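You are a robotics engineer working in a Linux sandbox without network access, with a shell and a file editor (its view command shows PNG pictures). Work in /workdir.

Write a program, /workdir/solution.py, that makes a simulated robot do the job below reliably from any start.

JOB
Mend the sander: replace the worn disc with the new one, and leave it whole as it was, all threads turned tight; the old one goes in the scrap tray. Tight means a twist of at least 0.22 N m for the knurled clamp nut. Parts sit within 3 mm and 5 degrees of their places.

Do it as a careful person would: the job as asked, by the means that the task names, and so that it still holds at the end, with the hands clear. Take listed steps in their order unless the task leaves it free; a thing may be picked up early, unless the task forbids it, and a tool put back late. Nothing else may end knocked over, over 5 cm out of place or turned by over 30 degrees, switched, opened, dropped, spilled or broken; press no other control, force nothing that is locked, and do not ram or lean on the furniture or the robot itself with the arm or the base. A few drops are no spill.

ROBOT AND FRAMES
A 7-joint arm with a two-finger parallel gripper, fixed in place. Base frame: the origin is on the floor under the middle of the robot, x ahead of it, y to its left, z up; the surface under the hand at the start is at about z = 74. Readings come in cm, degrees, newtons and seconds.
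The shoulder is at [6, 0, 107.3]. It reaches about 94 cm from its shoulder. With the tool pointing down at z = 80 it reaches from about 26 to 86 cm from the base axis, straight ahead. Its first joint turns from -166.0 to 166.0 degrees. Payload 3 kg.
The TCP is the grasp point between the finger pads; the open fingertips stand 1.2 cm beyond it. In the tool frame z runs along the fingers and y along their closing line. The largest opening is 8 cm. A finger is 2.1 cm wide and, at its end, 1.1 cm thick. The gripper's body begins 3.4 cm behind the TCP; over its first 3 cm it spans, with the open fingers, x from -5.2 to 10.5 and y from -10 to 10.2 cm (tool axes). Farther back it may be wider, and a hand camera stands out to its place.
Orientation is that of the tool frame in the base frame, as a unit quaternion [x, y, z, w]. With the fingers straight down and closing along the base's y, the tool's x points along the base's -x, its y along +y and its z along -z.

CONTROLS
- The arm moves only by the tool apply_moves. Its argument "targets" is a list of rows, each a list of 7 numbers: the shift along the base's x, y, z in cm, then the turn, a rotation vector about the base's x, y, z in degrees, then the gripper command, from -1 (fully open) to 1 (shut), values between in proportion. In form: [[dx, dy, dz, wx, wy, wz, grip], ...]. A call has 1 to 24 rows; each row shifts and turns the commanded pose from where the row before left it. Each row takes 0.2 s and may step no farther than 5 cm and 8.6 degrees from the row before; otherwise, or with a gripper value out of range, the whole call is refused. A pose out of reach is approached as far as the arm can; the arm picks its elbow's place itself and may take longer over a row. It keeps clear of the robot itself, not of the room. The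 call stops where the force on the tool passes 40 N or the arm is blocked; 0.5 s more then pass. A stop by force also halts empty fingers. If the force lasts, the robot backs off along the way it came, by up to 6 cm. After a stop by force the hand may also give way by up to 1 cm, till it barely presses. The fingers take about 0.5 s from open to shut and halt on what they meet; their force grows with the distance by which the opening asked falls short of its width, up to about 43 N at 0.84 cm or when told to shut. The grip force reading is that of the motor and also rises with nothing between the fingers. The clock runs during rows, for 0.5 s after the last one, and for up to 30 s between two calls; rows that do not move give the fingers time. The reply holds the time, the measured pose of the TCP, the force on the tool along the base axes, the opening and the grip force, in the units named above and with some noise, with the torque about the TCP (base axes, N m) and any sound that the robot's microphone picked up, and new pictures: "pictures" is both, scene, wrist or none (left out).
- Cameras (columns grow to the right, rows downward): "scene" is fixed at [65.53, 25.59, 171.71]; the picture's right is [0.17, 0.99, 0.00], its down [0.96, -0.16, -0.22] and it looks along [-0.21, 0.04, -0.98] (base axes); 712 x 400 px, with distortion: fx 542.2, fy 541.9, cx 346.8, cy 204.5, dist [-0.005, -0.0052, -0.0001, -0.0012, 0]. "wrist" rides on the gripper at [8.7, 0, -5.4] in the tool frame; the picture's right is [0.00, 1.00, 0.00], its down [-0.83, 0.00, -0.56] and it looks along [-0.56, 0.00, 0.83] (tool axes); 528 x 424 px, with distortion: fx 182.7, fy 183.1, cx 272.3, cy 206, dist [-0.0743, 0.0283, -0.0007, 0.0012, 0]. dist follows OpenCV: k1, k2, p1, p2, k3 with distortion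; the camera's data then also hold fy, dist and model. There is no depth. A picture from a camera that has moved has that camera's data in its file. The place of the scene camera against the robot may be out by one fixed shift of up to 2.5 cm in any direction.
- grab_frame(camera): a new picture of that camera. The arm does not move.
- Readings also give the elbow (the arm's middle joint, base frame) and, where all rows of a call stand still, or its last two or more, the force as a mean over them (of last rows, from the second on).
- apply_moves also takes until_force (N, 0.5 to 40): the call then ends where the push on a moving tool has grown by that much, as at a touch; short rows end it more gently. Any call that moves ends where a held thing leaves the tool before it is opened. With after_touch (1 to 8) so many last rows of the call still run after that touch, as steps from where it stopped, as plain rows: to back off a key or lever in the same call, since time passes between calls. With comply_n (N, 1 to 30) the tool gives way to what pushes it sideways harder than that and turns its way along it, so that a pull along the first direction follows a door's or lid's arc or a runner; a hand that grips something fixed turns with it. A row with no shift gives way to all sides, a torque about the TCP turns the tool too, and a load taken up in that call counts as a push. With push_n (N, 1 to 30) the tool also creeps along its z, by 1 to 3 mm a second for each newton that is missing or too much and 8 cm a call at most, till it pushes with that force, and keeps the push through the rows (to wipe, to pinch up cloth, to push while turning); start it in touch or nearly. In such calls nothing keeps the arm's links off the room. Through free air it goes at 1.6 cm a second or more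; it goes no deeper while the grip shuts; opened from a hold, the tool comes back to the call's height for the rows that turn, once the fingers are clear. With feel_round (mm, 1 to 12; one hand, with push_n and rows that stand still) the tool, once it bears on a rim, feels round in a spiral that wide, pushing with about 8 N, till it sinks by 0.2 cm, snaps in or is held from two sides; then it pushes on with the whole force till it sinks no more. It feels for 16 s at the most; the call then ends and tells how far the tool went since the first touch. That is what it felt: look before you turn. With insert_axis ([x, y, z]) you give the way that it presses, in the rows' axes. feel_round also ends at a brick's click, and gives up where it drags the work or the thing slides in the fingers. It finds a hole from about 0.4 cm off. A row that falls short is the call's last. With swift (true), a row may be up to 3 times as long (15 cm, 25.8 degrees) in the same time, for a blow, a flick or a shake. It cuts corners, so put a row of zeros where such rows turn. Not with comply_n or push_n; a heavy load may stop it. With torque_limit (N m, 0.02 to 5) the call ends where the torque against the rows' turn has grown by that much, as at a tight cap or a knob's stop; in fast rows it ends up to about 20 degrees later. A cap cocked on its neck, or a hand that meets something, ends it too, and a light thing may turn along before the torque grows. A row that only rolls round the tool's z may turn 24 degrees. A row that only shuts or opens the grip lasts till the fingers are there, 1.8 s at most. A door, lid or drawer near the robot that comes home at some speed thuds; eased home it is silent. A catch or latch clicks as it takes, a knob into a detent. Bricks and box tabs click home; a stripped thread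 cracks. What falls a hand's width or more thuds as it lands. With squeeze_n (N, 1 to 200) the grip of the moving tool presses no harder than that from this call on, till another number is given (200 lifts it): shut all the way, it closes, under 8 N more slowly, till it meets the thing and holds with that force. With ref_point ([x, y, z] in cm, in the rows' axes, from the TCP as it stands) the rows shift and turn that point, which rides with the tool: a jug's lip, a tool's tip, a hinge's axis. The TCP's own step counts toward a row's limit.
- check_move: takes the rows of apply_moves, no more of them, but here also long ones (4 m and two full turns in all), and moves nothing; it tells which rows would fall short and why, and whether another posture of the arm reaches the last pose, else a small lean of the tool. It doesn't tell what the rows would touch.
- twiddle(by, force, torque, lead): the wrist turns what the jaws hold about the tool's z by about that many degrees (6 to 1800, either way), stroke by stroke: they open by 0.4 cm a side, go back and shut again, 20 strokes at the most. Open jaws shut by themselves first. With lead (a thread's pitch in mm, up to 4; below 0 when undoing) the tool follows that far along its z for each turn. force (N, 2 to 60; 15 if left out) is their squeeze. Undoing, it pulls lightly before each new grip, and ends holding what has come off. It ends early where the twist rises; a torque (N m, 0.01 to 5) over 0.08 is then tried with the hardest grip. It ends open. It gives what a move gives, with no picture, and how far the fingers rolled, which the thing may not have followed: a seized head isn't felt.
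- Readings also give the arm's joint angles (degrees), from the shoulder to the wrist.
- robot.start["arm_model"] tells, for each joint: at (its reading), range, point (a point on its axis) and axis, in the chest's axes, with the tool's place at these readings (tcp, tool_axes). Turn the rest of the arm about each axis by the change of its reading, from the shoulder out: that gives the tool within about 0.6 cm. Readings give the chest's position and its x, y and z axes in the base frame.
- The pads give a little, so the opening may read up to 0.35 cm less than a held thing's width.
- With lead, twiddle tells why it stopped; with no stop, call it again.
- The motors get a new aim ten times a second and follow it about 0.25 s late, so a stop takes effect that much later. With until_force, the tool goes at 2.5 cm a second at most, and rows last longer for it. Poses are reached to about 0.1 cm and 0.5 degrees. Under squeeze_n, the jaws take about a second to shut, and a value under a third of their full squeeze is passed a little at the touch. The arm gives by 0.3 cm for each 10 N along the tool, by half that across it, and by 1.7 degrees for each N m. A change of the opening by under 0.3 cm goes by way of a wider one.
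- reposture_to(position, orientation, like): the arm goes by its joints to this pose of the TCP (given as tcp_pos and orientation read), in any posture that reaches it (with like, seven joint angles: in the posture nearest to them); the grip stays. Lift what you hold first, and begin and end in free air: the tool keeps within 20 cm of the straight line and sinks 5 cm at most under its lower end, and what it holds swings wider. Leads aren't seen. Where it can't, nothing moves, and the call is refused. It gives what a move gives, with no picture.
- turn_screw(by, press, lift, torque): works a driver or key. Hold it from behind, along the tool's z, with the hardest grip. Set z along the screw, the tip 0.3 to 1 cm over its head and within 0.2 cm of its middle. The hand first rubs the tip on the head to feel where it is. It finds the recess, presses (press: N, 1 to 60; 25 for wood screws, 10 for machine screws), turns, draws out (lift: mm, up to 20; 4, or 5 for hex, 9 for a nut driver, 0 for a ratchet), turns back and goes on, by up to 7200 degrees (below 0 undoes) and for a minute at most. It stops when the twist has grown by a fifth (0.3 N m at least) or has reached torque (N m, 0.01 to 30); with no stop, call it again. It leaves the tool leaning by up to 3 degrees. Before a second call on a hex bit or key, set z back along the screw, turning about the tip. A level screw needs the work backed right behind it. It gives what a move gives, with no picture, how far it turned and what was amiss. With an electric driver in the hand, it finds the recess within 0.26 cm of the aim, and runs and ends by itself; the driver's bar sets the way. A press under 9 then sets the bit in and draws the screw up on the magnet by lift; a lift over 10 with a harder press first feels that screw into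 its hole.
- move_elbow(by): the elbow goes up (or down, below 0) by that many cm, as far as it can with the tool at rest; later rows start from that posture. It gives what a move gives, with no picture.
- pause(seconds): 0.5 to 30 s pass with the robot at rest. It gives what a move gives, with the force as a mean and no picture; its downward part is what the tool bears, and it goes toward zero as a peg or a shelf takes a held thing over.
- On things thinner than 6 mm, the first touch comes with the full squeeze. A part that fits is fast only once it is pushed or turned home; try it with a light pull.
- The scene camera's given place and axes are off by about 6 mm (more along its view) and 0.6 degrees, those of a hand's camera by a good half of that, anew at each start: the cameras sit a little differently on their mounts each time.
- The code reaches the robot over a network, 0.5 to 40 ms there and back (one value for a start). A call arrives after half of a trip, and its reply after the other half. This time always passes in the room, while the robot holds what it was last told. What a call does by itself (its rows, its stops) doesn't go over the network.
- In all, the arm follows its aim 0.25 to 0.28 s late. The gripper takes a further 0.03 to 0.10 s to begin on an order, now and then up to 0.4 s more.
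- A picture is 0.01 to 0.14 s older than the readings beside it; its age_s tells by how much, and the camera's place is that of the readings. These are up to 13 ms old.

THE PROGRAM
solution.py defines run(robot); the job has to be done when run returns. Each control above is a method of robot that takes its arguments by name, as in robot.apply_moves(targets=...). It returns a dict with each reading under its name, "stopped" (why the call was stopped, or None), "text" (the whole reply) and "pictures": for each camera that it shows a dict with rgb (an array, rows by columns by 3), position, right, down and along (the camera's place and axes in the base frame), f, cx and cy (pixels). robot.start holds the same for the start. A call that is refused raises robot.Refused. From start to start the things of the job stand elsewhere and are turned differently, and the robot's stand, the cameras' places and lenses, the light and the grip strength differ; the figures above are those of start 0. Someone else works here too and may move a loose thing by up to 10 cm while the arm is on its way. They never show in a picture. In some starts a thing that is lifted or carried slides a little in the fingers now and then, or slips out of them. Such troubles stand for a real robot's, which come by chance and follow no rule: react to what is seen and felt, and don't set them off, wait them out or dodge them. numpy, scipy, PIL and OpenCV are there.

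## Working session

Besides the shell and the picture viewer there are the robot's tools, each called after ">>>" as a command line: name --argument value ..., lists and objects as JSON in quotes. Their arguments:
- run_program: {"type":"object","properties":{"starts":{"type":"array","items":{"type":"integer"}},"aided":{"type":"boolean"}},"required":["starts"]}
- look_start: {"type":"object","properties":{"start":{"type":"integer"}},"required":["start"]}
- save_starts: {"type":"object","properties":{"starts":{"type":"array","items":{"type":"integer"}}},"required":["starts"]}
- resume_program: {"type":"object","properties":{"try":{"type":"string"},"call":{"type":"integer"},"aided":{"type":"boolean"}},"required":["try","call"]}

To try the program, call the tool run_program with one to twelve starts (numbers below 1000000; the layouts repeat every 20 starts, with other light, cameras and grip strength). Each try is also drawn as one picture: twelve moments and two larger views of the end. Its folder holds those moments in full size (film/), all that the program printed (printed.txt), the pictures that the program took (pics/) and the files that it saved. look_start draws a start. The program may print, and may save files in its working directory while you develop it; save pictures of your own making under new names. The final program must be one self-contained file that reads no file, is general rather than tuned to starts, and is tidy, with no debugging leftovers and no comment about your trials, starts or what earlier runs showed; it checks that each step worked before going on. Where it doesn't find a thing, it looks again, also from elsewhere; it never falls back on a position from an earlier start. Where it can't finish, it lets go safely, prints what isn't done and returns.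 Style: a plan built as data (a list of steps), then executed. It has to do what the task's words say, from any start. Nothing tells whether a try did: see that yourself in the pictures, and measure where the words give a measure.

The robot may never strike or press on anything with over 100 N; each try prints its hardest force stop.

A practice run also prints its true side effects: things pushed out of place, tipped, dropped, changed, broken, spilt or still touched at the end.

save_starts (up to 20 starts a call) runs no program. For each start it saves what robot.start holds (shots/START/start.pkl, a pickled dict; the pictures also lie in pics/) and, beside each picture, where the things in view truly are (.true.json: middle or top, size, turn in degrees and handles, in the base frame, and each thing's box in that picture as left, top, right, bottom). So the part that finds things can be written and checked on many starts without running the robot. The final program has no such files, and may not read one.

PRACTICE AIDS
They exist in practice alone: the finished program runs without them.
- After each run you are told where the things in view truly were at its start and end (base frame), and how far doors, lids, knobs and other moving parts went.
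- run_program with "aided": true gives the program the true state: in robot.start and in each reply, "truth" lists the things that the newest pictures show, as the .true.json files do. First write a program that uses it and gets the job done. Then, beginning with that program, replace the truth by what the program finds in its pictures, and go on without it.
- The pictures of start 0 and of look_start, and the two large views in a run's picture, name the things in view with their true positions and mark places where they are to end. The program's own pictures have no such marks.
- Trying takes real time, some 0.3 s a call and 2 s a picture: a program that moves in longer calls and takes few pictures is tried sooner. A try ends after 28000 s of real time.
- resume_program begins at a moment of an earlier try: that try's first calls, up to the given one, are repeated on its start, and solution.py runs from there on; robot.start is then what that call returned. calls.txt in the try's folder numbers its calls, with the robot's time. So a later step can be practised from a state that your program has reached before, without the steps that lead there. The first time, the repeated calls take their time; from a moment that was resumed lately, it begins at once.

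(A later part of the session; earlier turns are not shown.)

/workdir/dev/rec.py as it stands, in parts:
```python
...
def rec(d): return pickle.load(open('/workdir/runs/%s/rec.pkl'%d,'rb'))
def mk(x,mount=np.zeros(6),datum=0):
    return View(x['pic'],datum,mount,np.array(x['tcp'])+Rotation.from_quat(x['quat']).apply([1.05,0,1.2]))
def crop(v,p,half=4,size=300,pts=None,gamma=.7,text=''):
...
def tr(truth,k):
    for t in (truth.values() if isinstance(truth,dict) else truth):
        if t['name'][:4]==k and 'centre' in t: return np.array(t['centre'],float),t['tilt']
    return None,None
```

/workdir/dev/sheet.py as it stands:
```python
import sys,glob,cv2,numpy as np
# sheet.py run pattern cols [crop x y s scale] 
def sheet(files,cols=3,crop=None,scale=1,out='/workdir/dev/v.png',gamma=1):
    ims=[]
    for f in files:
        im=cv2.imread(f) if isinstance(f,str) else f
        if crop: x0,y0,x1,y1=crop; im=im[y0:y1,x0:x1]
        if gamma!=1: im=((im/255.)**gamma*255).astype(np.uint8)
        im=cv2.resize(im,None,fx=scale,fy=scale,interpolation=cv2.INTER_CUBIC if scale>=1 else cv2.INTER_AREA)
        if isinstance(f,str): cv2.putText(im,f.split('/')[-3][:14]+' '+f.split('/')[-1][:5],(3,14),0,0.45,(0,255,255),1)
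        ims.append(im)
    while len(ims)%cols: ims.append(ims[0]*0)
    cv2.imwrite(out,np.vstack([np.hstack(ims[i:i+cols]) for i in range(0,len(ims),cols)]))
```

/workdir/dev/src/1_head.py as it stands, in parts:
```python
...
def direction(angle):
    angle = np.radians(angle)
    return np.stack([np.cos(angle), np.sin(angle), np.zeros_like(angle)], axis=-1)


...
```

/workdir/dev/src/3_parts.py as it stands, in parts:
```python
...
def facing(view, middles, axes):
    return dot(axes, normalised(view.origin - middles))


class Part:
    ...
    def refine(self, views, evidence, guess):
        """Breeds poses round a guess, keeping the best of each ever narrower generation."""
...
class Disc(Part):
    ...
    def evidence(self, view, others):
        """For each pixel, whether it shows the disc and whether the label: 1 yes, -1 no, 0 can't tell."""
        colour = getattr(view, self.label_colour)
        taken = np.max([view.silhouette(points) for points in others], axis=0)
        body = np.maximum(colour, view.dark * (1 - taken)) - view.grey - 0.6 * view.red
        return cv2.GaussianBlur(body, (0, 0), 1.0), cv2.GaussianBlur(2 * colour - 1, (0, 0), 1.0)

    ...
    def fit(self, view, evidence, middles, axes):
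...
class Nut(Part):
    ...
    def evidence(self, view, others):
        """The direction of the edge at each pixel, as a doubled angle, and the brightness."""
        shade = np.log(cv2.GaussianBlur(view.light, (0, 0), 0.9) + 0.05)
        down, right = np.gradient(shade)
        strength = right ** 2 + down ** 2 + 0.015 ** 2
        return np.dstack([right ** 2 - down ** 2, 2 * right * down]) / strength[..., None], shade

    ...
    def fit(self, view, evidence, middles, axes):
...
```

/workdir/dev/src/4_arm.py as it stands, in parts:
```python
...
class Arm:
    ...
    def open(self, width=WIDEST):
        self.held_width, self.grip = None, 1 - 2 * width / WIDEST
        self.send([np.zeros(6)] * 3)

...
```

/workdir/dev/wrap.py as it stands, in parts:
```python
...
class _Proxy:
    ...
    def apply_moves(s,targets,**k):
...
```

```bash
cd /workdir; sed -n 290,560p dev/src/5_job.py
```

```text
        self.carry_to(self.tray.centre, righted(self.load.pose.axis, self.yaw_at_tray()))
        tray = fit_tray([self.arm.view()], self.tray.centre)
        if tray and apart(tray.centre, self.tray.centre) > 2:
            self.tray = tray
        self.lay_down(self.tray.centre, self.yaw_at_tray(), floor=TRAY_FLOOR, rim=TRAY_RIM + 1.0)
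        self.worn.pose = None

    def grip_squarely(self, part):
        """Ends holding a part upright and in the middle of the fingers, laying it aside first if need be."""
        for _ in range(6):
            self.pick_up(part)
            if self.load.square:
                return
            self.put_away()
        raise Setback(f"the {part.name} cannot be gripped squarely")

    def make_safe(self):
        """Empties the hand, without dropping anything, and lifts it clear."""
        arm = self.arm
        try:
            if self.load and arm.held_width:
                self.put_away()
        except (Setback, arm.robot.Refused):
            if self.load and arm.held_width:
                arm.feel((BENCH - arm.position[2]) * UP, force=3, step=0.4)
        finally:
            if self.load:
                self.load.part.last_seen, self.load.part.fallen = arm.position, True
            self.load = None
            arm.open(min(WIDEST, max(arm.reading["grip_width"] + 1.5, 3.0)))
            self.rise()
            arm.unwind()

    # ------------------------------------------------------------ the nut on its thread

    def touch_nut(self):
        """The height of the top of the nut on the spindle, felt with shut fingers."""
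        arm = self.arm
        attitude = upright(np.clip(arm.attitude.yaw, *arm.yaws(self.sander.centre, 20)[[1, -2]]))
        if arm.held_width:
            arm.open(self.nut.opening)
        self.rise(NUT_TOP + FINGERTIP + 2.0)
        arm.move(self.on_axis(arm.position[2]), attitude)
        arm.grip = 1.0
        arm.move(self.on_axis(NUT_TOP + FINGERTIP + 2.0), attitude, step=1.0)
        if not arm.feel(-3.5 * UP, force=2, step=0.1):
            self.nut.pose = None
            raise Setback("the nut is not to be felt on the spindle")
        top = arm.position[2] - FINGERTIP
        arm.move(arm.position + 1.5 * UP, attitude)
        return top

    def grip_on_spindle(self, top, turn):
        """Grips the nut, given the height of its top, with the wrist turned that far from the outward direction."""
        arm, goal = self.arm, self.on_axis(top - NUT_HEIGHT + NUT_GRIP_ON_SPINDLE)
        attitude = upright(arm.outward(goal) + turn)
        arm.open(self.nut.opening)
        if arm.position[2] > goal[2] + 0.5:
            arm.move(self.on_axis(arm.position[2]), attitude)
        arm.move(goal, attitude, step=1.0)
        arm.settle(goal, attitude, tolerance=0.08)
        arm.shut(self.nut.grip_width)

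    def thread_holds(self):
        """Tries the gripped nut with a light pull."""
        return self.arm.feel(0.6 * UP, force=5)

    def unscrew(self):
        """Undoes the nut half a turn at a time until it comes away in the hand."""
        arm, top = self.arm, self.touch_nut()
        for _ in range(24):
            self.grip_on_spindle(top, -45)
            if arm.screw(180, 20, torque_limit=1.0):
                raise Setback("the nut does not turn")
            top = min(top + LEAD / 2, SPINDLE_TIP + NUT_HEIGHT)
            if not self.thread_holds():
                return self.take_load(self.nut, Pose(arm.position - NUT_GRIP_ON_SPINDLE * UP, UP), square=True)
        raise Setback("the nut does not come off")

    def start_thread(self):
        """Sets the held nut on the spindle's tip and turns it until the thread has it."""
        arm = self.arm
        attitude = upright(arm.outward(self.sander.centre) + 135)
        self.carry_to(self.sander.centre, attitude)
        for _ in range(3):
            arm.move(self.on_axis(SPINDLE_TIP + self.nut.grip_height + 1.5), attitude)
            arm.settle(self.on_axis(arm.position[2]), attitude)
            if not arm.feel(-2.4 * UP, force=3, step=0.1):
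                raise Setback("the nut missed the spindle")
            arm.screw(-180, 12, torque_limit=SNUG)
            if self.thread_holds():
                self.load = None
                return self.nut.place(Pose(self.on_axis(SPINDLE_TIP), UP))
        raise Setback("the thread does not take the nut")

    def run_down(self, top):
        """Turns the nut on half a turn at a time until it resists."""
        for _ in range(24):
            self.grip_on_spindle(max(top, NUT_TOP), 135)
            if self.arm.screw(-180, 8, torque_limit=SNUG):
                return
            top -= LEAD / 2

    # ------------------------------------------------------------ the steps

    def find_the_sander(self):
        arm = self.arm
        for sweep in (None, 0, 40, 80, 40, 0, -40, -80):
            if sweep is not None:
                arm.move(at_height(arm.shoulder + 45 * direction(float(sweep)), TRAVEL + 19), upright(sweep))
            for camera in ("scene", "wrist"):
                score, place = match_rings(arm.view(camera), SANDER_PATTERN, arm.shoulder + [20, 0, 0], 80)
                if score < 0.3:
                    continue
                view = self.overview(place)
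                score, place = match_rings(view, SANDER_PATTERN, place, 10)
                if score >= 0.3:
                    self.sander, self.survey = Fixture(place, 0.0), view
                    return
        raise Impasse("the sander is not to be seen")

    def measure_the_sander(self):
        """Finds the spindle's axis and height, and with them the hand camera's true place."""
        arm = self.arm
        views = self.look_round(self.on_axis(NUT_TOP))
        matches = [match_rings(view, SANDER_PATTERN, self.sander.centre, 5) for view in views]
        if min(score for score, _ in matches) < 0.2:
            raise Setback("the sander does not show from all sides")
        self.sander = Fixture(np.mean([place for _, place in matches], axis=0), 0.0)
        arm.datum += self.touch_nut() - NUT_TOP
        views.append(self.survey)
        for view in views:
            view.datum = arm.datum
            view.remount(np.zeros(6))
        centre, arm.mount = fit_circles(views, self.sander.centre, SANDER_CIRCLES, calibrate=True)
        self.sander = Fixture(centre, sander_heading(views, centre))
        self.map_bare_bench(views)
        for turn in (45, -45):
            # The fixed nut draws the closing fingers on to its axis.
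            self.grip_on_spindle(NUT_TOP, turn)
            closing = direction(arm.attitude.yaw + 90)
            centre = centre + closing * (closing @ (arm.position - centre))
        self.sander = Fixture(centre, self.sander.heading)
        self.nut.place(Pose(self.on_axis(NUT_SEAT), UP))
        self.worn.place(Pose(self.on_axis(SEAT), UP))
        arm.open(self.nut.opening)

    def find_tray_and_disc(self):
        sides = self.sander.centre + 22 * direction(self.sander.heading + np.array([0, 180, 90, -90]))
        for side in [None, *sides]:
            view = self.survey if side is None else self.overview(side)
            self.tray = self.tray or fit_tray([view], self.sander.centre)
            score, place = match_rings(view, NEW_DISC_PATTERN, self.sander.centre, 45)
            if score > 0.5:
                self.new.place(Pose(at_height(place, BENCH), UP))
            if self.tray and self.new.pose:
                return
        raise Impasse("the new disc is not to be seen" if self.tray else "the scrap tray is not to be seen")

    def take_off_the_nut(self):
        self.pick_up(self.nut)
        self.put_away()

    def scrap_the_worn_disc(self):
        """Should the disc fall into the tray, it is taken up and set down again, provided that its hub is on top."""
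        if self.worn.pose is None:
            self.locate(self.worn)
        if not self.in_tray(self.worn) or (self.worn.fallen and tilt(self.worn.pose.axis) < UPSIDE_DOWN):
            self.worn.fallen = False
            self.pick_up(self.worn)
            self.put_away()
            self.locate(self.worn)
        if not self.in_tray(self.worn):
            raise Setback("the worn disc does not lie in the tray")

    def fit_the_new_disc(self):
        arm = self.arm
        self.grip_squarely(self.new)
        attitude = upright(np.clip(arm.attitude.yaw, *arm.yaws(self.sander.centre, 20)[[1, -2]]))
        self.carry_to(self.sander.centre, attitude)
        arm.settle(self.on_axis(arm.position[2]), attitude)
        seated = SEAT + self.new.grip_height
        arm.feel((seated - 0.6 - arm.position[2]) * UP, force=5, step=0.2)
        if arm.position[2] > seated + 0.3:
            arm.send([np.zeros(6)] * 6, push_n=8, feel_round=3)
        if arm.position[2] > seated + MOST_SLIDE:
            raise Setback("the new disc does not go over the spindle")
        self.load = None
        self.new.place(Pose(self.on_axis(SEAT), UP))
        arm.open()
        self.rise()
        centre, _ = fit_circles([self.look_again(self.new)], self.new.pose.foot, self.new.circles())
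        if apart(centre, self.sander.centre) > 0.3:
            self.new.pose = None
            raise Setback("the new disc does not sit on its flange")

    def screw_on_the_nut(self):
        self.grip_squarely(self.nut)
        self.start_thread()
        top = self.touch_nut()
        while top > NUT_TOP + 0.15:
            self.run_down(top)
            before, top = top, self.touch_nut()
            if top > before - LEAD / 2:
                raise Setback("the nut stopped before it was down on the disc")
        self.nut.place(Pose(self.on_axis(NUT_SEAT), UP))

    def tighten_the_nut(self):
        """Turns in small steps until the nut has twice withstood the twist with the hand at rest."""
        arm = self.arm
        idle, proofs = arm.twist(), 0
        self.grip_on_spindle(NUT_TOP, 160)
        for _ in range(150):
            if arm.screw(-1.5, 1.5):
                break
            proofs += arm.reading["ft_torque"][2] - idle >= TIGHT and arm.twist() - idle >= TIGHT
            if proofs == 2:
                return arm.open(self.nut.opening)
        raise Setback("the nut is not tight yet")

    def withdraw(self):
        score, _ = match_rings(self.overview(self.sander.centre), MENDED_PATTERN, self.sander.centre, 1)
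        if score < 0.15:
            raise Setback("the new disc and the nut are not to be seen on the sander")


PLAN = [
    ("find the sander", Job.find_the_sander),
    ("measure the sander", Job.measure_the_sander),
    ("find the scrap tray and the new disc", Job.find_tray_and_disc),
    ("take off the clamp nut and lay it on the bench", Job.take_off_the_nut),
    ("put the worn disc into the scrap tray", Job.scrap_the_worn_disc),
    ("fit the new disc", Job.fit_the_new_disc),
    ("screw the clamp nut on", Job.screw_on_the_nut),
    ("tighten the clamp nut", Job.tighten_the_nut),
    ("take the hand away and look the sander over", Job.withdraw),
]


def perform(job, title, action):
    """Tries one step until it has worked; tells whether it has."""
    attempts = ATTEMPTS
    while attempts > 0:
        try:
            action(job)
            return True
        except (Setback, job.arm.robot.Refused) as setback:
            print(f"While trying to {title}: {setback}.")
            attempts -= 4 if isinstance(setback, Impasse) else 1
        try:
            job.make_safe()
        except (Setback, job.arm.robot.Refused) as setback:
            print(f"While freeing the hand: {setback}.")
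    return False


def run(robot):
    job = Job(robot)
    for index, (title, action) in enumerate(PLAN):
        if not perform(job, title, action):
            print("Not done: " + "; ".join(title for title, _ in PLAN[index:]) + ".")
            return
    print("Done: the new disc is on, the nut is tight and the worn disc is in the scrap tray.")
```

```bash
cd /workdir; cat dev/wrap.py dev/rec.py dev/ed.py dev/build.sh dev/lg.sh dev/x10.py dev/x5.py; ls runs/035_start42 runs/035_start42/* | head -60
```

```text
# ======== dev wrapper ========
import pickle,sys,traceback,time,os,random as _random
np.set_printoptions(precision=2,suppress=True,linewidth=200)
_LOG=[];_SHOTS=[];_T={};_S={'depth':0,'job':None,'searches':[]}
def _log(*a): _LOG.append('  '*_S['depth']+' '.join(str(x) for x in a))
class _Proxy:
    def __init__(s,r): s.r=r; s.start=r.start; s.Refused=r.Refused; s.last=r.start; s.drop=None; s.n=0
    def upd(s,l):
        s.n+=1
        for t in l.get('truth',[]): _T[t['name'][:4]]=t
    def apply_moves(s,targets,**k):
        if s.drop is not None and targets[0][6]==1 and 'until_force' not in k and 'torque_limit' not in k:
            p=np.array(s.last['tcp_pos']); rows=np.array(targets); q=p+np.cumsum(rows[:,:3],axis=0)
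            hit=[i for i in range(len(q)) if s.drop(q[i])]
            if hit:
                i=hit[0]; s.drop=None; rows[i:,6]=-.35; rows=rows[:i+2].tolist()+[[0,0,1.5,0,0,0,-.35]]*3+[[0]*6+[1]]*3
                s.r.apply_moves(targets=rows[:24]); l=s.r.apply_moves(targets=[[0]*6+[1]]*3); _log('DROP at',q[i],l['tcp_pos']); s.last=l; s.upd(l); return l
        l=s.r.apply_moves(targets=targets,**k); s.last=l; s.upd(l)
        if l['stopped'] or 'heard' in l['text']: _log('#%d'%s.n,'t',l['clock'],l['tcp_pos'],'w',l['grip_width'],'F',l['force'],'T',l['ft_torque'][2],(l['stopped'] or '')[:50],[x for x in l['text'].split('\n') if 'heard' in x])
        return l
    def grab_frame(s,camera):
        l=s.r.grab_frame(camera=camera); s.upd(l)
        _SHOTS.append(dict(cam=camera,pic=l['pictures'][camera],tcp=s.last['tcp_pos'],quat=s.last['orientation'],truth=l.get('truth',[]),n=s.n)); return l
    def __getattr__(s,k): return getattr(s.r,k)
def _fmt(x):
    if isinstance(x,Part): return x.name
    if isinstance(x,Pose): return 'Pose(%s tilt %.0f az %.0f)'%(x.foot,tilt(x.axis),bearing(x.axis))
    if isinstance(x,tuple): return '('+','.join(_fmt(y) for y in x)+')'
    if isinstance(x,(View,list)): return '.'
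    if isinstance(x,(float,np.floating)): return '%.2f'%x
    return str(x)
def _truth(name):
    t=_T.get({'clamp nut':'knur'}.get(name,name[:4])); return 'TRUE %s tilt %s'%(t['centre'],t['tilt']) if t and 'centre' in t else ''
def _wrap(cls,name):
    f=getattr(cls,name)
    def g(s,*a,**k):
        i=len(_LOG); _log(name,*map(_fmt,a),'#%d t %.0f'%(_S['px'].n,_S['px'].last['clock'])); _S['depth']+=1
        if name=='search':
            j=_S['job']; _S['searches'].append(dict(part=s.name,shots=list(range(len(_SHOTS)-len(a[0]),len(_SHOTS))),others=a[1],near=a[2],mount=j.arm.mount,datum=j.arm.datum,sander=tuple(j.sander),tray=tuple(j.tray),truth=dict(_T)))
        if name=='carry_to' and 'HOOK' in globals(): HOOK(s,*a)
        try:
            r=f(s,*a,**k)
            if r is not None: _LOG[i]+=' -> '+_fmt(r)
            if name in('search','confirm'):
                q=r[1] if name=='search' else r
                _LOG[i]+=' centre %s '%(q and q.foot+q.axis*s.height/2)+_truth(s.name)
            if name=='take_load': _LOG[i]+=' w %.2f f %.0f '%(s.arm.held_width,s.arm.reading['grasp_force'])+_truth(a[0].name)
            return r
        except Setback as e: _LOG[i]+=' !! %s'%e; raise
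        finally: _S['depth']-=1
    setattr(cls,name,g)
for _n in 'turn_over locate best_grasp pick_up take_load carry_to lay_down free_spot make_safe touch_nut unscrew start_thread'.split(): _wrap(Job,_n)
for _n in('search','confirm'): _wrap(Part,_n)
_wrap(Arm,'twist'); _wrap(Job,'turning_path')
_ft=fit_tray
def fit_tray(v,n):
    r=_ft(v,n); _log('fit_tray',len(v),n,'->',r and (r.centre,round(r.heading,1))); return r
_perform=perform
def perform(job,title,action):
    _S['job']=job; _log('==',title,'#%d'%_S['px'].n); r=_perform(job,title,action)
    if 'tray and' in title: _log('sander',job.sander,'tray',job.tray,'mount',job.arm.mount,'datum',job.arm.datum,_truth('worn'))
    return r
_run=run
def run(robot):
    _S['px']=_Proxy(robot)
    try: _run(_S['px'])
    except Exception as e: _log(traceback.format_exc()); print('CRASH',repr(e))
    finally:
        open('log.txt','w').write('\n'.join(_LOG)+'\n')
        pickle.dump(dict(shots=_SHOTS,searches=_S['searches']),open('rec.pkl','wb'))
import sys,glob,json,time,pickle; sys.path.insert(0,'/workdir/dev')
exec(''.join(open(f).read() for f in sorted(glob.glob('/workdir/dev/src/[1-5]_*.py'))))
from sheet import sheet
np.set_printoptions(precision=2,suppress=True,linewidth=200)
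def rec(d): return pickle.load(open('/workdir/runs/%s/rec.pkl'%d,'rb'))
def mk(x,mount=np.zeros(6),datum=0):
    return View(x['pic'],datum,mount,np.array(x['tcp'])+Rotation.from_quat(x['quat']).apply([1.05,0,1.2]))
def crop(v,p,half=4,size=300,pts=None,gamma=.7,text=''):
    uv=v.project(np.array(p,float)); s=half*v.scale(np.array(p,float)); k=size/2/s
    M=np.array([[k,0,size/2-uv[0]*k],[0,k,size/2-uv[1]*k]])
    im=cv2.warpAffine(v.picture['rgb'][...,::-1].copy(),M,(size,size),flags=cv2.INTER_CUBIC)
    im=((im/255.)**gamma*255).astype(np.uint8)
    if pts is not None:
        for q in (v.project(pts)-uv)*k+size/2: cv2.circle(im,(int(q[0]),int(q[1])),1,(0,255,255),-1)
    cv2.putText(im,text,(3,14),0,.5,(0,255,255),1)
    return im
def tr(truth,k):
    for t in (truth.values() if isinstance(truth,dict) else truth):
        if t['name'][:4]==k and 'centre' in t: return np.array(t['centre'],float),t['tilt']
    return None,None
def sub(f,a,b):
    s=open(f).read(); assert a in s,(f,a); open(f,'w').write(s.replace(a,b))
def between(f,a,b,new):
    s=open(f).read(); i=s.index(a); j=s.index(b,i) if b else len(s); open(f,'w').write(s[:i]+new+s[j:])
#!/bin/bash
# build.sh [final | extra files...]
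cd /workdir/dev
if [ "$1" = final ]; then cat src/[1-5]_*.py > ../solution.py; else cat src/[1-5]_*.py wrap.py "$@" > ../solution.py; fi
python -m py_compile ../solution.py && wc -l ../solution.py
#!/bin/bash
# short log view
for d in "$@"; do echo "=== $d"; grep -E 'DROP|search|best_grasp|!!|take_load|turn_over|^sander|Trace|Error' runs/$d/log.txt | sed -E 's/^ +//; s/ \. \. / /; s/clamp nut/nut/; s/ t [0-9]+//; s/Pose\(\[[^]]*\] /(/' | cut -c1-150; done
_left={'worn disc':1}
def HOOK(job,place,att):
    n=job.load.part.name; c=job.tray.centre
    if _left.get(n) and apart(place,c)<1:
        _S['px'].drop=lambda q: apart(q,c)<0.6 and q[2]<_random.uniform(84,93); _left[n]-=1
_tw=Arm.twist
def _twist(s):
    r=_tw(s); _S['px'].grab_frame('wrist'); _log('angle hand %.1f nut %s twist %.2f'%(s.attitude.yaw,_T['knur']['yaw'],r)); return r
Arm.twist=_twist
def _undo(job):
    arm=job.arm; job.touch_nut(); job.grip_on_spindle(NUT_TOP,0); _log('UNDO')
    for i in range(25):
        arm.screw(1.0,1.0); arm.twist()
    arm.open(5.6); job.rise()
PLAN.append(('undo',_undo))
_left={'clamp nut':2,'new disc':2}
def HOOK(job,place,att):
    n=job.load.part.name; c=job.sander.centre
    if _left.get(n) and job.load.square and apart(place,c)<1:
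        _S['px'].drop=lambda q: apart(q,c)<0.35 and q[2]>89.5; _left[n]-=1
runs/035_start42/calls.txt
runs/035_start42/film.png
runs/035_start42/log.txt
runs/035_start42/printed.txt
runs/035_start42/rec.pkl
runs/035_start42/solution.py

runs/035_start42:
calls.txt
film
film.png
log.txt
pics
printed.txt
rec.pkl
solution.py

runs/035_start42/film:
00_0s.png
01_18s.png
02_51s.png
03_80s.png
04_116s.png
05_147s.png
06_213s.png
07_266s.png
08_375s.png
09_470s.png
10_634s.png
11_706s.png

runs/035_start42/pics:
000_scene.json
000_scene.png
000_wrist.json
000_wrist.png
001_scene.json
001_scene.png
003_wrist.json
003_wrist.png
006_wrist.json
006_wrist.png
008_wrist.json
008_wrist.png
011_wrist.json
011_wrist.png
013_wrist.json
013_wrist.png
135_wrist.json
135_wrist.png
137_wrist.json
137_wrist.png
150_wrist.json
150_wrist.png
152_wrist.json
152_wrist.png
154_wrist.json
154_wrist.png
157_wrist.json
157_wrist.png
```

```bash
cd /workdir; cat runs/035_start42/printed.txt; cut -c1-200 runs/035_start42/log.txt | sed -n 1,200p; tail -30 runs/035_start42/calls.txt | cut -c1-250
```

```text
While trying to put the worn disc into the scrap tray: it slipped out of the fingers.
While trying to put the worn disc into the scrap tray: the worn disc lies so that the hand cannot grip it.
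While trying to screw the clamp nut on: it slipped out of the fingers.
While trying to screw the clamp nut on: it slipped out of the fingers.
While trying to screw the clamp nut on: the arm fell short of its aim.
While trying to screw the clamp nut on: the arm fell short of its aim.
While trying to screw the clamp nut on: the arm fell short of its aim.
While trying to screw the clamp nut on: the arm fell short of its aim.
While trying to screw the clamp nut on: the arm fell short of its aim.
While trying to screw the clamp nut on: the arm fell short of its aim.
While trying to screw the clamp nut on: the arm fell short of its aim.
While trying to screw the clamp nut on: the arm fell short of its aim.
While trying to screw the clamp nut on: the arm fell short of its aim.
While trying to screw the clamp nut on: the arm fell short of its aim.
Not done: screw the clamp nut on; tighten the clamp nut; take the hand away and look the sander over; undo.
== find the sander #0
== measure the sander #3
touch_nut #11 t 16 -> 88.00
  #14 t 23.0 [48.91, 43.09, 89.2] w 0.0 F [0.2, -0.6, 0.1] T -0.03 stopped in row 23: the force on the tool changed b []
== find the scrap tray and the new disc #24
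fit_tray 1 [48.79 43.14  0.  ] -> (array([62.36, 28.06, 74.  ]), np.float64(134.1))
sander Fixture(centre=array([48.79, 43.14,  0.  ]), heading=np.float64(314.0)) tray Fixture(centre=array([62.36, 28.06, 74.  ]), heading=np.float64(134.08783105442657)) mount [-0.09 -0.12  0.1  -0.12 
== take off the clamp nut and lay it on the bench #24
pick_up clamp nut #24 t 41
  unscrew #24 t 41
    touch_nut #24 t 41 -> 88.00
      #29 t 51.3 [48.75, 43.12, 89.2] w 0.01 F [-0.7, 0.2, 1.6] T 0.02 stopped in row 23: the force on the tool changed b []
    #36 t 61.1 [48.82, 43.15, 87.75] w 3.27 F [-0.9, -1.3, 1.1] T -0.01 stopped in row 3: the force on the tool changed by []
    #41 t 72.8 [48.77, 43.11, 87.87] w 3.24 F [-0.5, -1.4, 1.3] T 0.0 stopped in row 4: the force on the tool changed by []
    #46 t 84.8 [48.84, 43.16, 88.02] w 3.24 F [1.1, -0.3, 0.1] T 0.04 stopped in row 4: the force on the tool changed by []
    #51 t 96.6 [48.74, 43.12, 88.12] w 3.27 F [-1.3, -0.9, -0.7] T 0.03 stopped in row 4: the force on the tool changed by []
    #57 t 109.4 [48.81, 43.12, 87.99] w 3.26 F [1.3, -0.1, -0.8] T 0.0 stopped in row 3: the force on the tool changed by []
    #62 t 121.0 [48.85, 43.14, 88.09] w 3.27 F [0.6, -0.3, 0.6] T 0.03 stopped in row 4: the force on the tool changed by []
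    #67 t 132.8 [48.79, 43.12, 88.15] w 3.25 F [0.9, 0.5, -1.2] T 0.02 stopped in row 4: the force on the tool changed by []
    #73 t 145.7 [48.73, 43.12, 88.27] w 3.24 F [-0.3, -1.4, 0.4] T 0.0 stopped in row 4: the force on the tool changed by []
    #78 t 157.3 [48.72, 43.13, 88.39] w 3.25 F [-2.5, 0.2, -0.2] T 0.02 stopped in row 3: the force on the tool changed by []
    #84 t 170.1 [48.75, 43.14, 88.45] w 3.27 F [-1.1, -1.1, 0.2] T 0.08 stopped in row 4: the force on the tool changed by []
    #90 t 182.8 [48.72, 43.14, 88.5] w 3.25 F [-2.4, 0.1, -0.4] T 0.02 stopped in row 3: the force on the tool changed by []
    take_load clamp nut Pose([48.82 43.11 87.71] tilt 0 az 0) #95 t 195 w 3.24 f 30 TRUE [48.9, 43.1, 88.6] tilt 0
free_spot #95 t 195 -> ([44.86 61.1  74.  ],182.54)
lay_down [44.86 61.1  74.  ] 182.54 #95 t 195
  carry_to [44.86 61.1  74.  ] (182.54,0.00,0.00) #95 t 195
  #101 t 212.8 [44.85, 61.12, 75.49] w 3.24 F [-1.9, -0.5, -0.2] T 0.04 stopped in row 3: the force on the tool changed by []
== put the worn disc into the scrap tray #104
pick_up worn disc #104 t 218
  best_grasp worn disc #104 t 218 -> ([48.79 43.14 86.15],(90.23,0.00,0),7.00,4.40,0.00)
  confirm . . #106 t 222 -> Pose([48.83 42.92 83.4 ] tilt 0 az 0) centre [48.83 42.92 84.8 ] TRUE [48.8, 43.1, 84.8] tilt 0
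  confirm . . #108 t 223 -> Pose([48.84 42.94 83.4 ] tilt 0 az 0) centre [48.84 42.94 84.8 ] TRUE [48.8, 43.1, 84.8] tilt 0
  take_load worn disc Pose([48.79 43.14 83.4 ] tilt 0 az 0) #112 t 229 w 4.20 f 30 TRUE [48.8, 43.1, 84.8] tilt 0
carry_to [62.36 28.06 74.  ] (44.09,0.00,0.00) #112 t 229 !! it slipped out of the fingers
  DROP at [62.42 28.12 91.97] [62.35, 28.29, 96.39]
make_safe #115 t 238
locate worn disc #116 t 240
  search . . [62.35 28.29 96.39] 18 #124 t 253 -> (0.84,Pose([63.14 27.56 74.24] tilt 5 az 166)) centre [63.02 27.59 75.64] TRUE [63.1, 27.5, 75.8] tilt 0
  search . . [63.09 27.57 74.81] 18 #132 t 266 -> (0.76,Pose([63.31 27.5  74.24] tilt 5 az 4)) centre [63.43 27.51 75.63] TRUE [63.1, 27.5, 75.8] tilt 0
  fit_tray 4 [62.36 28.06 74.  ] -> (array([62.37, 28.41, 74.  ]), np.float64(134.6))
pick_up worn disc #132 t 266 !! the worn disc lies so that the hand cannot grip it
  best_grasp worn disc #132 t 266 !! the worn disc lies so that the hand cannot grip it
make_safe #132 t 266
locate worn disc #133 t 272
  search . . [63.36 27.51 74.58] 18 #141 t 282 -> (0.75,Pose([63.3  27.52 74.29] tilt 6 az 5)) centre [63.44 27.53 75.69] TRUE [63.1, 27.5, 75.8] tilt 0
  fit_tray 4 [62.37 28.41 74.  ] -> (array([62.25, 28.36, 74.  ]), np.float64(134.5))
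== fit the new disc #141
pick_up new disc #141 t 282
  best_grasp new disc #141 t 282 -> ([34.2  50.23 76.75],(15.69,0.00,0),7.00,4.40,0.00)
  confirm . . #144 t 293 -> Pose([34.05 50.33 74.  ] tilt 0 az 0) centre [34.05 50.33 75.4 ] TRUE [34.0, 50.3, 75.4] tilt 0
  confirm . . #146 t 294 -> Pose([33.99 50.35 74.  ] tilt 0 az 0) centre [33.99 50.35 75.4 ] TRUE [34.0, 50.3, 75.4] tilt 0
  take_load new disc Pose([34.07 50.25 74.  ] tilt 0 az 0) #150 t 300 w 4.32 f 30 TRUE [34.0, 50.2, 75.4] tilt 0
carry_to [48.79 43.14  0.  ] (15.63,0.00,0.00) #150 t 300
#155 t 311.7 [48.75, 43.24, 88.58] w 4.32 F [0.8, -0.5, 0.0] T 0.0 stopped in row 18: the force on the tool changed b []
#156 t 315.4 [48.93, 43.21, 86.08] w 4.32 F [0.2, 0.7, 0.4] T -0.02 stopped in row 6: it sank and bears again, or is h []
confirm . . #160 t 320 -> Pose([48.79 43.27 83.4 ] tilt 0 az 0) centre [48.79 43.27 84.8 ] TRUE [48.8, 43.2, 84.8] tilt 0
== screw the clamp nut on #160
pick_up clamp nut #160 t 320
  best_grasp clamp nut #160 t 320 -> ([44.85 61.12 75.6 ],(102.56,0.00,0),5.60,3.30,45.00)
  confirm . . #162 t 325 -> Pose([44.95 61.02 74.  ] tilt 0 az 0) centre [44.95 61.02 74.9 ] TRUE [44.9, 61.1, 74.9] tilt 0
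  confirm . . #164 t 327 -> Pose([44.98 60.99 74.  ] tilt 0 az 0) centre [44.98 60.99 74.9 ] TRUE [44.9, 61.1, 74.9] tilt 0
  take_load clamp nut Pose([44.99 61.09 74.  ] tilt 0 az 0) #169 t 334 w 3.33 f 30 TRUE [45.0, 61.1, 74.9] tilt 1
start_thread #169 t 334 !! it slipped out of the fingers
  carry_to [48.79 43.14  0.  ] (180.23,0.00,0.00) #169 t 334 !! it slipped out of the fingers
    #170 t 336.6 [45.02, 61.13, 78.54] w 0.0 F [0.7, 1.0, 0.2] T -0.02 stopped in row 9: the held thing left the tool; th []
make_safe #170 t 337
pick_up clamp nut #173 t 342
  locate clamp nut #173 t 342
    search . . [45.02 61.13 78.54] 18 #181 t 356 -> (0.76,Pose([45.48 60.83 74.16] tilt 13 az 157)) centre [45.3  60.9  75.04] TRUE [45.0, 61.0, 74.9] tilt 0
    fit_tray 4 [62.25 28.36 74.  ] -> None
  best_grasp clamp nut #181 t 356 -> ([45.3 60.9 75.6],(102.16,0.00,0),5.60,3.30,45.00)
  confirm . . #183 t 375 -> Pose([45.05 60.95 74.  ] tilt 0 az 0) centre [45.05 60.95 74.9 ] TRUE [45.0, 61.0, 74.9] tilt 0
  confirm . . #185 t 377 -> Pose([45.01 60.92 74.  ] tilt 0 az 0) centre [45.01 60.92 74.9 ] TRUE [45.0, 61.0, 74.9] tilt 0
  take_load clamp nut Pose([45.03 60.98 74.  ] tilt 0 az 0) #190 t 384 w 3.26 f 30 TRUE [45.0, 61.0, 74.9] tilt 0
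start_thread #190 t 384 !! it slipped out of the fingers
  carry_to [48.79 43.14  0.  ] (180.23,0.00,0.00) #190 t 384 !! it slipped out of the fingers
    #192 t 388.3 [45.0, 61.0, 90.76] w 0.0 F [0.5, -0.4, 0.5] T -0.01 stopped in row 6: the held thing left the tool; th []
make_safe #192 t 388
pick_up clamp nut #195 t 392
  locate clamp nut #195 t 392
    search . . [45.   61.   90.76] 18 #203 t 406 -> (0.80,Pose([32.78 57.92 75.88] tilt 180 az 172)) centre [32.77 57.92 74.98] TRUE [32.6, 57.9, 74.9] tilt 180
    search . . [32.77 57.92 74.98] 18 #211 t 429 -> (0.72,Pose([32.67 57.86 75.83] tilt 175 az 133)) centre [32.62 57.92 74.93] TRUE [32.6, 57.9, 74.9] tilt 180
    fit_tray 4 [62.25 28.36 74.  ] -> None
  best_grasp clamp nut #211 t 429 -> ([32.62 57.92 75.8 ],(20.31,-24.00,0),5.60,3.30,174.50)
  confirm . . #213 t 446 -> Pose([32.69 57.88 75.8 ] tilt 180 az 133) centre [32.69 57.88 74.9 ] TRUE [32.6, 57.9, 74.9] tilt 180
  confirm . . #215 t 447 -> Pose([32.69 57.88 75.8 ] tilt 180 az 133) centre [32.69 57.88 74.9 ] TRUE [32.6, 57.9, 74.9] tilt 180
  take_load clamp nut Pose([32.69 57.88 75.8 ] tilt 180 az 133) #223 t 458 w 3.24 f 30 TRUE [32.6, 57.9, 74.9] tilt 180
free_spot #223 t 458 -> ([28.86 63.1  74.  ],155.08)
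lay_down [28.86 63.1  74.  ] 155.08 #223 t 458
  carry_to [28.86 63.1  74.  ] (155.08,56.00,0.00) #223 t 458
pick_up clamp nut #234 t 490 !! the arm fell short of its aim
  locate clamp nut #234 t 490 !! the arm fell short of its aim
    search . . [28.83 63.07 74.9 ] 18 #242 t 504 -> (0.38,Pose([29.14 63.85 75.61] tilt 180 az -38)) centre [29.15 63.85 74.71] TRUE [28.5, 63.1, 75.7] tilt 90
    search . . [48.79 43.14 88.  ] 18 #250 t 528 -> (0.66,Pose([29.89 62.32 76.16] tilt 153 az 135)) centre [29.6  62.6  75.36] TRUE [28.5, 63.1, 75.7] tilt 90
    search . . [29.6  62.6  75.36] 18 #258 t 551 -> (0.40,Pose([41.06 46.19 76.21] tilt 123 az 144)) centre [40.45 46.64 75.72] TRUE [28.5, 63.1, 75.7] tilt 90
    search . . [36.29 56.09 74.  ] 18 #266 t 573 -> (0.47,Pose([29.76 62.55 76.12] tilt 119 az 150)) centre [29.08 62.94 75.68] TRUE [28.5, 63.1, 75.7] tilt 90
    search . . [29.08 62.94 75.68] 18 #274 t 596 -> (0.41,Pose([27.76 63.38 75.65] tilt 90 az -23)) centre [28.59 63.03 75.66] TRUE [28.5, 63.1, 75.7] tilt 90
    search . . [31.32 38.79 74.  ] 18 #282 t 620 -> (0.39,Pose([40.23 43.79 73.81] tilt 0 az -25)) centre [40.23 43.79 74.71] TRUE [28.5, 63.1, 75.7] tilt 90
    search . . [53.75 60.44 74.  ] 18 #290 t 643 -> (0.40,Pose([50.97 50.03 76.26] tilt 109 az 48)) centre [51.54 50.66 75.97] TRUE [28.5, 63.1, 75.7] tilt 90
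    search . . [43.83 25.84 74.  ] 18 #298 t 667 -> (0.39,Pose([50.27 38.93 75.91] tilt 107 az -69)) centre [50.59 38.13 75.64] TRUE [28.5, 63.1, 75.7] tilt 90
make_safe #300 t 681
pick_up clamp nut #301 t 683 !! the arm fell short of its aim
  locate clamp nut #301 t 683 !! the arm fell short of its aim
make_safe #303 t 684
pick_up clamp nut #304 t 685 !! the arm fell short of its aim
  locate clamp nut #304 t 685 !! the arm fell short of its aim
make_safe #306 t 687
pick_up clamp nut #307 t 688 !! the arm fell short of its aim
  locate clamp nut #307 t 688 !! the arm fell short of its aim
make_safe #309 t 690
pick_up clamp nut #310 t 691 !! the arm fell short of its aim
  locate clamp nut #310 t 691 !! the arm fell short of its aim
make_safe #312 t 692
pick_up clamp nut #313 t 693 !! the arm fell short of its aim
  locate clamp nut #313 t 693 !! the arm fell short of its aim
make_safe #315 t 695
pick_up clamp nut #316 t 696 !! the arm fell short of its aim
  locate clamp nut #316 t 696 !! the arm fell short of its aim
make_safe #318 t 697
pick_up clamp nut #319 t 698 !! the arm fell short of its aim
  locate clamp nut #319 t 698 !! the arm fell short of its aim
make_safe #321 t 700
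pick_up clamp nut #322 t 701 !! the arm fell short of its aim
  locate clamp nut #322 t 701 !! the arm fell short of its aim
make_safe #324 t 702
pick_up clamp nut #325 t 703 !! the arm fell short of its aim
  locate clamp nut #325 t 703 !! the arm fell short of its aim
make_safe #327 t 705
300 680.6 s apply_moves
301 681.4 s apply_moves
302 682.7 s apply_moves
303 683.4 s apply_moves
304 684.1 s apply_moves
305 685.4 s apply_moves
306 686.1 s apply_moves
307 686.9 s apply_moves
308 688.0 s apply_moves
309 688.8 s apply_moves
310 689.5 s apply_moves
311 690.6 s apply_moves
312 691.4 s apply_moves
313 692.1 s apply_moves
314 693.2 s apply_moves
315 693.9 s apply_moves
316 694.6 s apply_moves
317 695.7 s apply_moves
318 696.5 s apply_moves
319 697.2 s apply_moves
320 698.3 s apply_moves
321 699.0 s apply_moves
322 699.7 s apply_moves
323 700.8 s apply_moves
324 701.5 s apply_moves
325 702.3 s apply_moves
326 703.4 s apply_moves
327 704.1 s apply_moves
328 704.8 s apply_moves
329 705.9 s apply_moves
```

```bash
cd /workdir; sed -n 285,305p runs/035_start42/calls.txt; cat > solution.py <<'EOF'
import numpy as np
def run(robot):
    s=robot.start
    for k in s:
        if k not in('pictures','truth','arm_model'): print(k,s[k])
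    l=robot.apply_moves(targets=[[-2,0,0,0,0,0,-0.2]]*5)
    print(l['text'])
    l=robot.apply_moves(targets=[[0,0,0,0,0,8,-0.2]]*5)
    print(l['text'])
EOF
```

```text
285 633.9 s grab_frame
286 637.0 s apply_moves
287 637.0 s grab_frame
288 640.2 s apply_moves
289 640.2 s grab_frame
290 643.3 s apply_moves
291 643.3 s grab_frame
292 657.7 s apply_moves
293 657.7 s grab_frame
294 660.8 s apply_moves
295 660.8 s grab_frame
296 664.0 s apply_moves
297 664.0 s grab_frame
298 667.1 s apply_moves
299 667.1 s grab_frame
300 680.6 s apply_moves
301 681.4 s apply_moves
302 682.7 s apply_moves
303 683.4 s apply_moves
304 684.1 s apply_moves
305 685.4 s apply_moves
```

View /workdir/runs/035_start42/film.png

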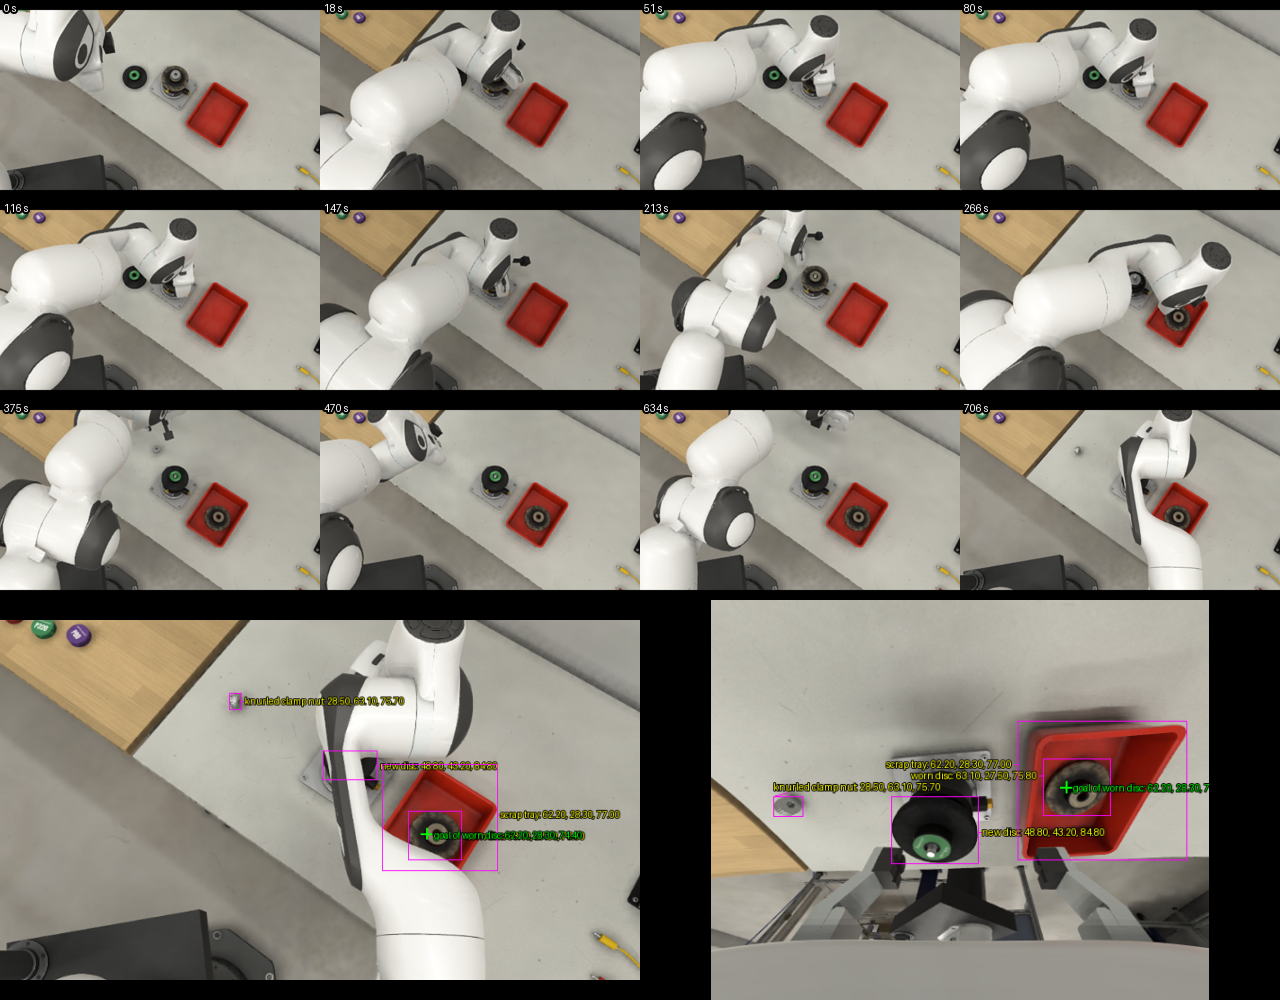

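>>> resume_program --try "035_start42" --call 301

```text
start 42: the program ran to its end; ended at 690 s after 2 calls; force stops 1, the hardest at 40 N; side effects: head disc worn was dropped, not set down; picture: runs/036_start42/film.png
truly, at the start (base frame, cm): new disc middle [34.0, 50.3, 75.4], turned -169.0 degrees; knurled clamp nut middle [48.8, 43.1, 87.1], turned -45.0 degrees; worn disc middle [48.8, 43.1, 84.8], turned -45.0 degrees; scrap tray top [62.2, 28.3, 74.4], turned -45.0 degrees
truly, at the end (base frame, cm): new disc middle [48.8, 43.2, 84.8], turned -169.0 degrees; knurled clamp nut middle [51.6, 64.8, 74.9], turned -88.0 degrees; worn disc middle [61.8, 28.0, 75.8], turned -92.0 degrees; scrap tray top [62.2, 28.3, 74.4], turned -45.0 degrees; scrap tray middle [62.2, 28.3, 77.0], turned -45.0 degrees
stopped None
text clock: 687.0
tcp_pos: [60.42, 41.65, 92.8]
orientation: [0.947, 0.32, 0.0, -0.001]
force: [0.7, -0.4, -0.2]
ft_torque: [-0.02, -0.01, 0.02]
grip_width: 5.6
grasp_force: 0.1
joint angles: [163.7, -78.5, -92.4, 88.6, -78.3, 87.8, -145.4]
elbow: [37.98, -0.77, 113.14]
out of reach, approached as far as the arm can: row 1 (row 1: joint 1 at its end (1 is at the shoulder); short by 2.9 cm and 0.0 degrees)
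joints allow a turn about the tool's z of: [260.0, -60.0]
chest position: [-0.0, 0.01, 107.3]
chest axes: [[1.0, 0.0, 0.0], [0.0, 1.0, 0.0], [0.0, 0.0, 1.0]]
stops so far: 1, the hardest at 40 N
clock 687.0
tcp_pos [60.42, 41.65, 92.8]
orientation [0.947, 0.32, 0.0, -0.001]
force [0.7, -0.4, -0.2]
ft_torque [-0.02, -0.01, 0.02]
grip_width 5.6
grasp_force 0.1
joint angles [163.7, -78.5, -92.4, 88.6, -78.3, 87.8, -145.4]
elbow [37.98, -0.77, 113.14]
out of reach, approached as far as the arm can row 1 (row 1: joint 1 at its end (1 is at the shoulder); short by 2.9 cm and 0.0 degrees)
joints allow a turn about the tool's z of [260.0, -60.0]
chest position [-0.0, 0.01, 107.3]
chest axes [[1.0, 0.0, 0.0], [0.0, 1.0, 0.0], [0.0, 0.0, 1.0]]
stops so far 1, the hardest at 40 N
clock: 688.5
tcp_pos: [50.61, 41.8, 92.81]
orientation: [0.947, 0.32, 0.002, -0.001]
force: [-0.3, -0.3, 0.1]
ft_torque: [0.0, -0.03, -0.02]
grip_width: 4.81
grasp_force: 0.1
joint angles: [157.1, -77.2, -90.0, 107.3, -77.9, 86.1, -133.3]
elbow: [37.94, -4.49, 114.36]
joints allow a turn about the tool's z of: [260.0, -70.0]
chest position: [-0.0, 0.01, 107.3]
chest axes: [[1.0, 0.0, 0.0], [0.0, 1.0, 0.0], [0.0, 0.0, 1.0]]
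stops so far: 1, the hardest at 40 N
clock: 690.1
tcp_pos: [50.69, 41.68, 92.81]
orientation: [0.781, 0.625, -0.003, 0.001]
force: [0.7, -0.3, -0.1]
ft_torque: [-0.01, 0.03, -0.01]
grip_width: 4.81
grasp_force: 0.1
joint angles: [157.3, -79.6, -88.6, 106.8, -79.5, 88.6, -173.2]
elbow: [37.62, -4.32, 113.37]
joints allow a turn about the tool's z of: [300.0, -30.0]
chest position: [0.01, 0.03, 107.3]
chest axes: [[1.0, -0.0001, -0.0001], [0.0001, 1.0, -0.0002], [0.0001, 0.0002, 1.0]]
stops so far: 1, the hardest at 40 N
```

```bash
cd /workdir; cat > solution.py <<'EOF'
import numpy as np
def run(robot):
    def show(l): print(l['clock'],l['tcp_pos'],l['joint angles'],l['elbow'],l['stopped'],[x for x in l['text'].split('\n') if ':' not in x or 'reach' in x or 'elbow' in x])
    for i in range(4):
        try:
            l=robot.move_elbow(by=30); show(l)
        except robot.Refused as e: print('refused',e)
    l=robot.apply_moves(targets=[[-2,0,0,0,0,0,-0.2]]*5); show(l)
    l=robot.apply_moves(targets=[[0,-4,0,0,0,0,-0.2]]*15); show(l)
    l=robot.apply_moves(targets=[[0,4,0,0,0,0,-0.2]]*15); show(l)
    l=robot.move_elbow(by=30); show(l)
EOF
```

```text
(no output)
```

>>> resume_program --try "035_start42" --call 301

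```text
start 42: the program ran to its end; ended at 702 s after 8 calls; force stops 0; side effects: head disc worn was dropped, not set down; picture: runs/037_start42/film.png
truly, at the start (base frame, cm): new disc middle [34.0, 50.3, 75.4], turned -169.0 degrees; knurled clamp nut middle [48.8, 43.1, 87.1], turned -45.0 degrees; worn disc middle [48.8, 43.1, 84.8], turned -45.0 degrees; scrap tray top [62.2, 28.3, 74.4], turned -45.0 degrees
truly, at the end (base frame, cm): new disc middle [48.8, 43.2, 84.8], turned -169.0 degrees; knurled clamp nut middle [51.6, 64.8, 74.9], turned -88.0 degrees; worn disc middle [61.8, 28.0, 75.8], turned -92.0 degrees; scrap tray top [62.2, 28.3, 74.4], turned -45.0 degrees; scrap tray middle [62.2, 28.3, 77.0], turned -45.0 degrees
687.8 [60.42, 41.65, 92.8] [163.7, -78.5, -92.4, 88.6, -78.3, 87.8, -145.4] [37.98, -0.77, 113.14] None ['elbow: [37.98, -0.77, 113.14]', 'out of reach, approached as far as the arm can: row 1']
688.6 [60.42, 41.65, 92.8] [163.7, -78.5, -92.4, 88.6, -78.3, 87.8, -145.4] [37.98, -0.77, 113.14] None ['elbow: [37.98, -0.77, 113.14]', 'out of reach, approached as far as the arm can: row 1']
689.4 [60.42, 41.65, 92.8] [163.7, -78.5, -92.4, 88.6, -78.3, 87.8, -145.4] [37.98, -0.77, 113.14] None ['elbow: [37.98, -0.77, 113.14]', 'out of reach, approached as far as the arm can: row 1']
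690.2 [60.42, 41.65, 92.8] [163.7, -78.5, -92.4, 88.6, -78.3, 87.8, -145.4] [37.98, -0.77, 113.14] None ['elbow: [37.98, -0.77, 113.14]', 'out of reach, approached as far as the arm can: row 1']
691.7 [50.63, 41.8, 92.81] [157.1, -77.2, -90.0, 107.2, -77.8, 86.1, -133.3] [37.46, -4.46, 114.52] None ['elbow: [37.46, -4.46, 114.52]']
696.0 [50.64, -18.17, 92.68] [73.2, -81.8, -83.8, 133.2, -79.7, 88.9, -190.6] [4.94, -32.22, 112.75] None ['elbow: [4.94, -32.22, 112.75]']
700.3 [50.6, 41.32, 92.89] [156.3, -73.9, -91.7, 108.0, -75.1, 83.4, -134.0] [37.35, -4.69, 115.74] None ['elbow: [37.35, -4.69, 115.74]']
701.7 [50.56, 41.31, 92.88] [163.4, -43.3, -112.6, 110.8, -47.0, 59.6, -145.2] [31.35, 0.37, 128.32] None ['elbow: [31.35, 0.37, 128.32]', 'out of reach, approached as far as the arm can: row 1']
```

```bash
cd /workdir; cat > dev/t4.py <<'EOF'
exec(open('/workdir/dev/rec.py').read())
R=rec('035_start42'); ims=[]
for s in R['searches']:
    if s['part']!='clamp nut': continue
    c,t=tr(s['truth'],'knur')
    if t!=90: continue
    vs=[mk(R['shots'][i],s['mount'],s['datum']) for i in s['shots']]
    n=Nut(); ev=[n.evidence(v,s['others']) for v in vs]
    axis=direction(np.array(-23.)); 
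    print(s['near'],c,[round(float(n.fit(v,e,c[None],axis[None])[0]),2) for v,e in zip(vs,ev)],[round(float(facing(v,c[None],axis[None])[0]),2) for v in vs], n.refine(vs,ev,c))
    if len(ims)<20:
      for v in vs: ims.append(crop(v,c,3.2,240,gamma=1.0))
cv2.imwrite('/workdir/dev/v.png',np.vstack([np.hstack(ims[i:i+4]) for i in range(0,len(ims),4)]))
EOF
python dev/t4.py
```

```text
[28.83 63.07 74.9 ] [28.5 63.1 75.7] [0.08, 0.56, 0.25, 0.42] [-0.01, 0.49, 0.05, -0.47] (np.float64(0.3837220911849204), Pose(foot=array([29.15, 63.84, 75.61]), axis=array([-0.  , -0.01, -1.  ])))
[48.79 43.14 88.  ] [28.5 63.1 75.7] [0.05, 0.69, 0.05, 0.64] [0.65, 0.66, 0.78, 0.78] (np.float64(0.7381062738438087), Pose(foot=array([27.82, 63.41, 76.02]), axis=array([ 0.9 , -0.42, -0.16])))
[29.6  62.6  75.36] [28.5 63.1 75.7] [0.2, 0.58, 0.27, 0.47] [0.02, 0.52, 0.07, -0.44] (np.float64(0.3744620495879811), Pose(foot=array([29.01, 63.57, 75.74]), axis=array([ 0.03,  0.08, -1.  ])))
[36.29 56.09 74.  ] [28.5 63.1 75.7] [0.01, 0.25, 0.52, 0.32] [-0.1, 0.3, 0.69, 0.42] (np.float64(0.4695954677832893), Pose(foot=array([29.77, 62.57, 76.12]), axis=array([-0.76,  0.43, -0.49])))
[29.08 62.94 75.68] [28.5 63.1 75.7] [0.13, 0.6, 0.27, 0.46] [0.0, 0.5, 0.06, -0.46] (np.float64(0.3588258484529152), Pose(foot=array([29.18, 63.73, 75.61]), axis=array([-0.,  0., -1.])))
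[31.32 38.79 74.  ] [28.5 63.1 75.7] [0.1, 0.05, 0.05, 0.13] [-0.01, 0.24, 0.6, 0.5] (np.float64(0.3879627227212323), Pose(foot=array([29.13, 62.95, 75.93]), axis=array([-0.84, -0.53,  0.12])))
[53.75 60.44 74.  ] [28.5 63.1 75.7] [0.59, 0.05, 0.66, 0.05] [0.7, 0.84, 0.68, 0.45] (np.float64(0.719631595087972), Pose(foot=array([28.2 , 63.82, 75.46]), axis=array([ 0.81, -0.58,  0.13])))
[43.83 25.84 74.  ] [28.5 63.1 75.7] [0.05, 0.34, 0.05, 0.05] [0.51, 0.44, 0.68, 0.78] (np.float64(0.45849759042497107), Pose(foot=array([27.9 , 62.63, 76.01]), axis=array([ 0.94, -0.34,  0.05])))
```

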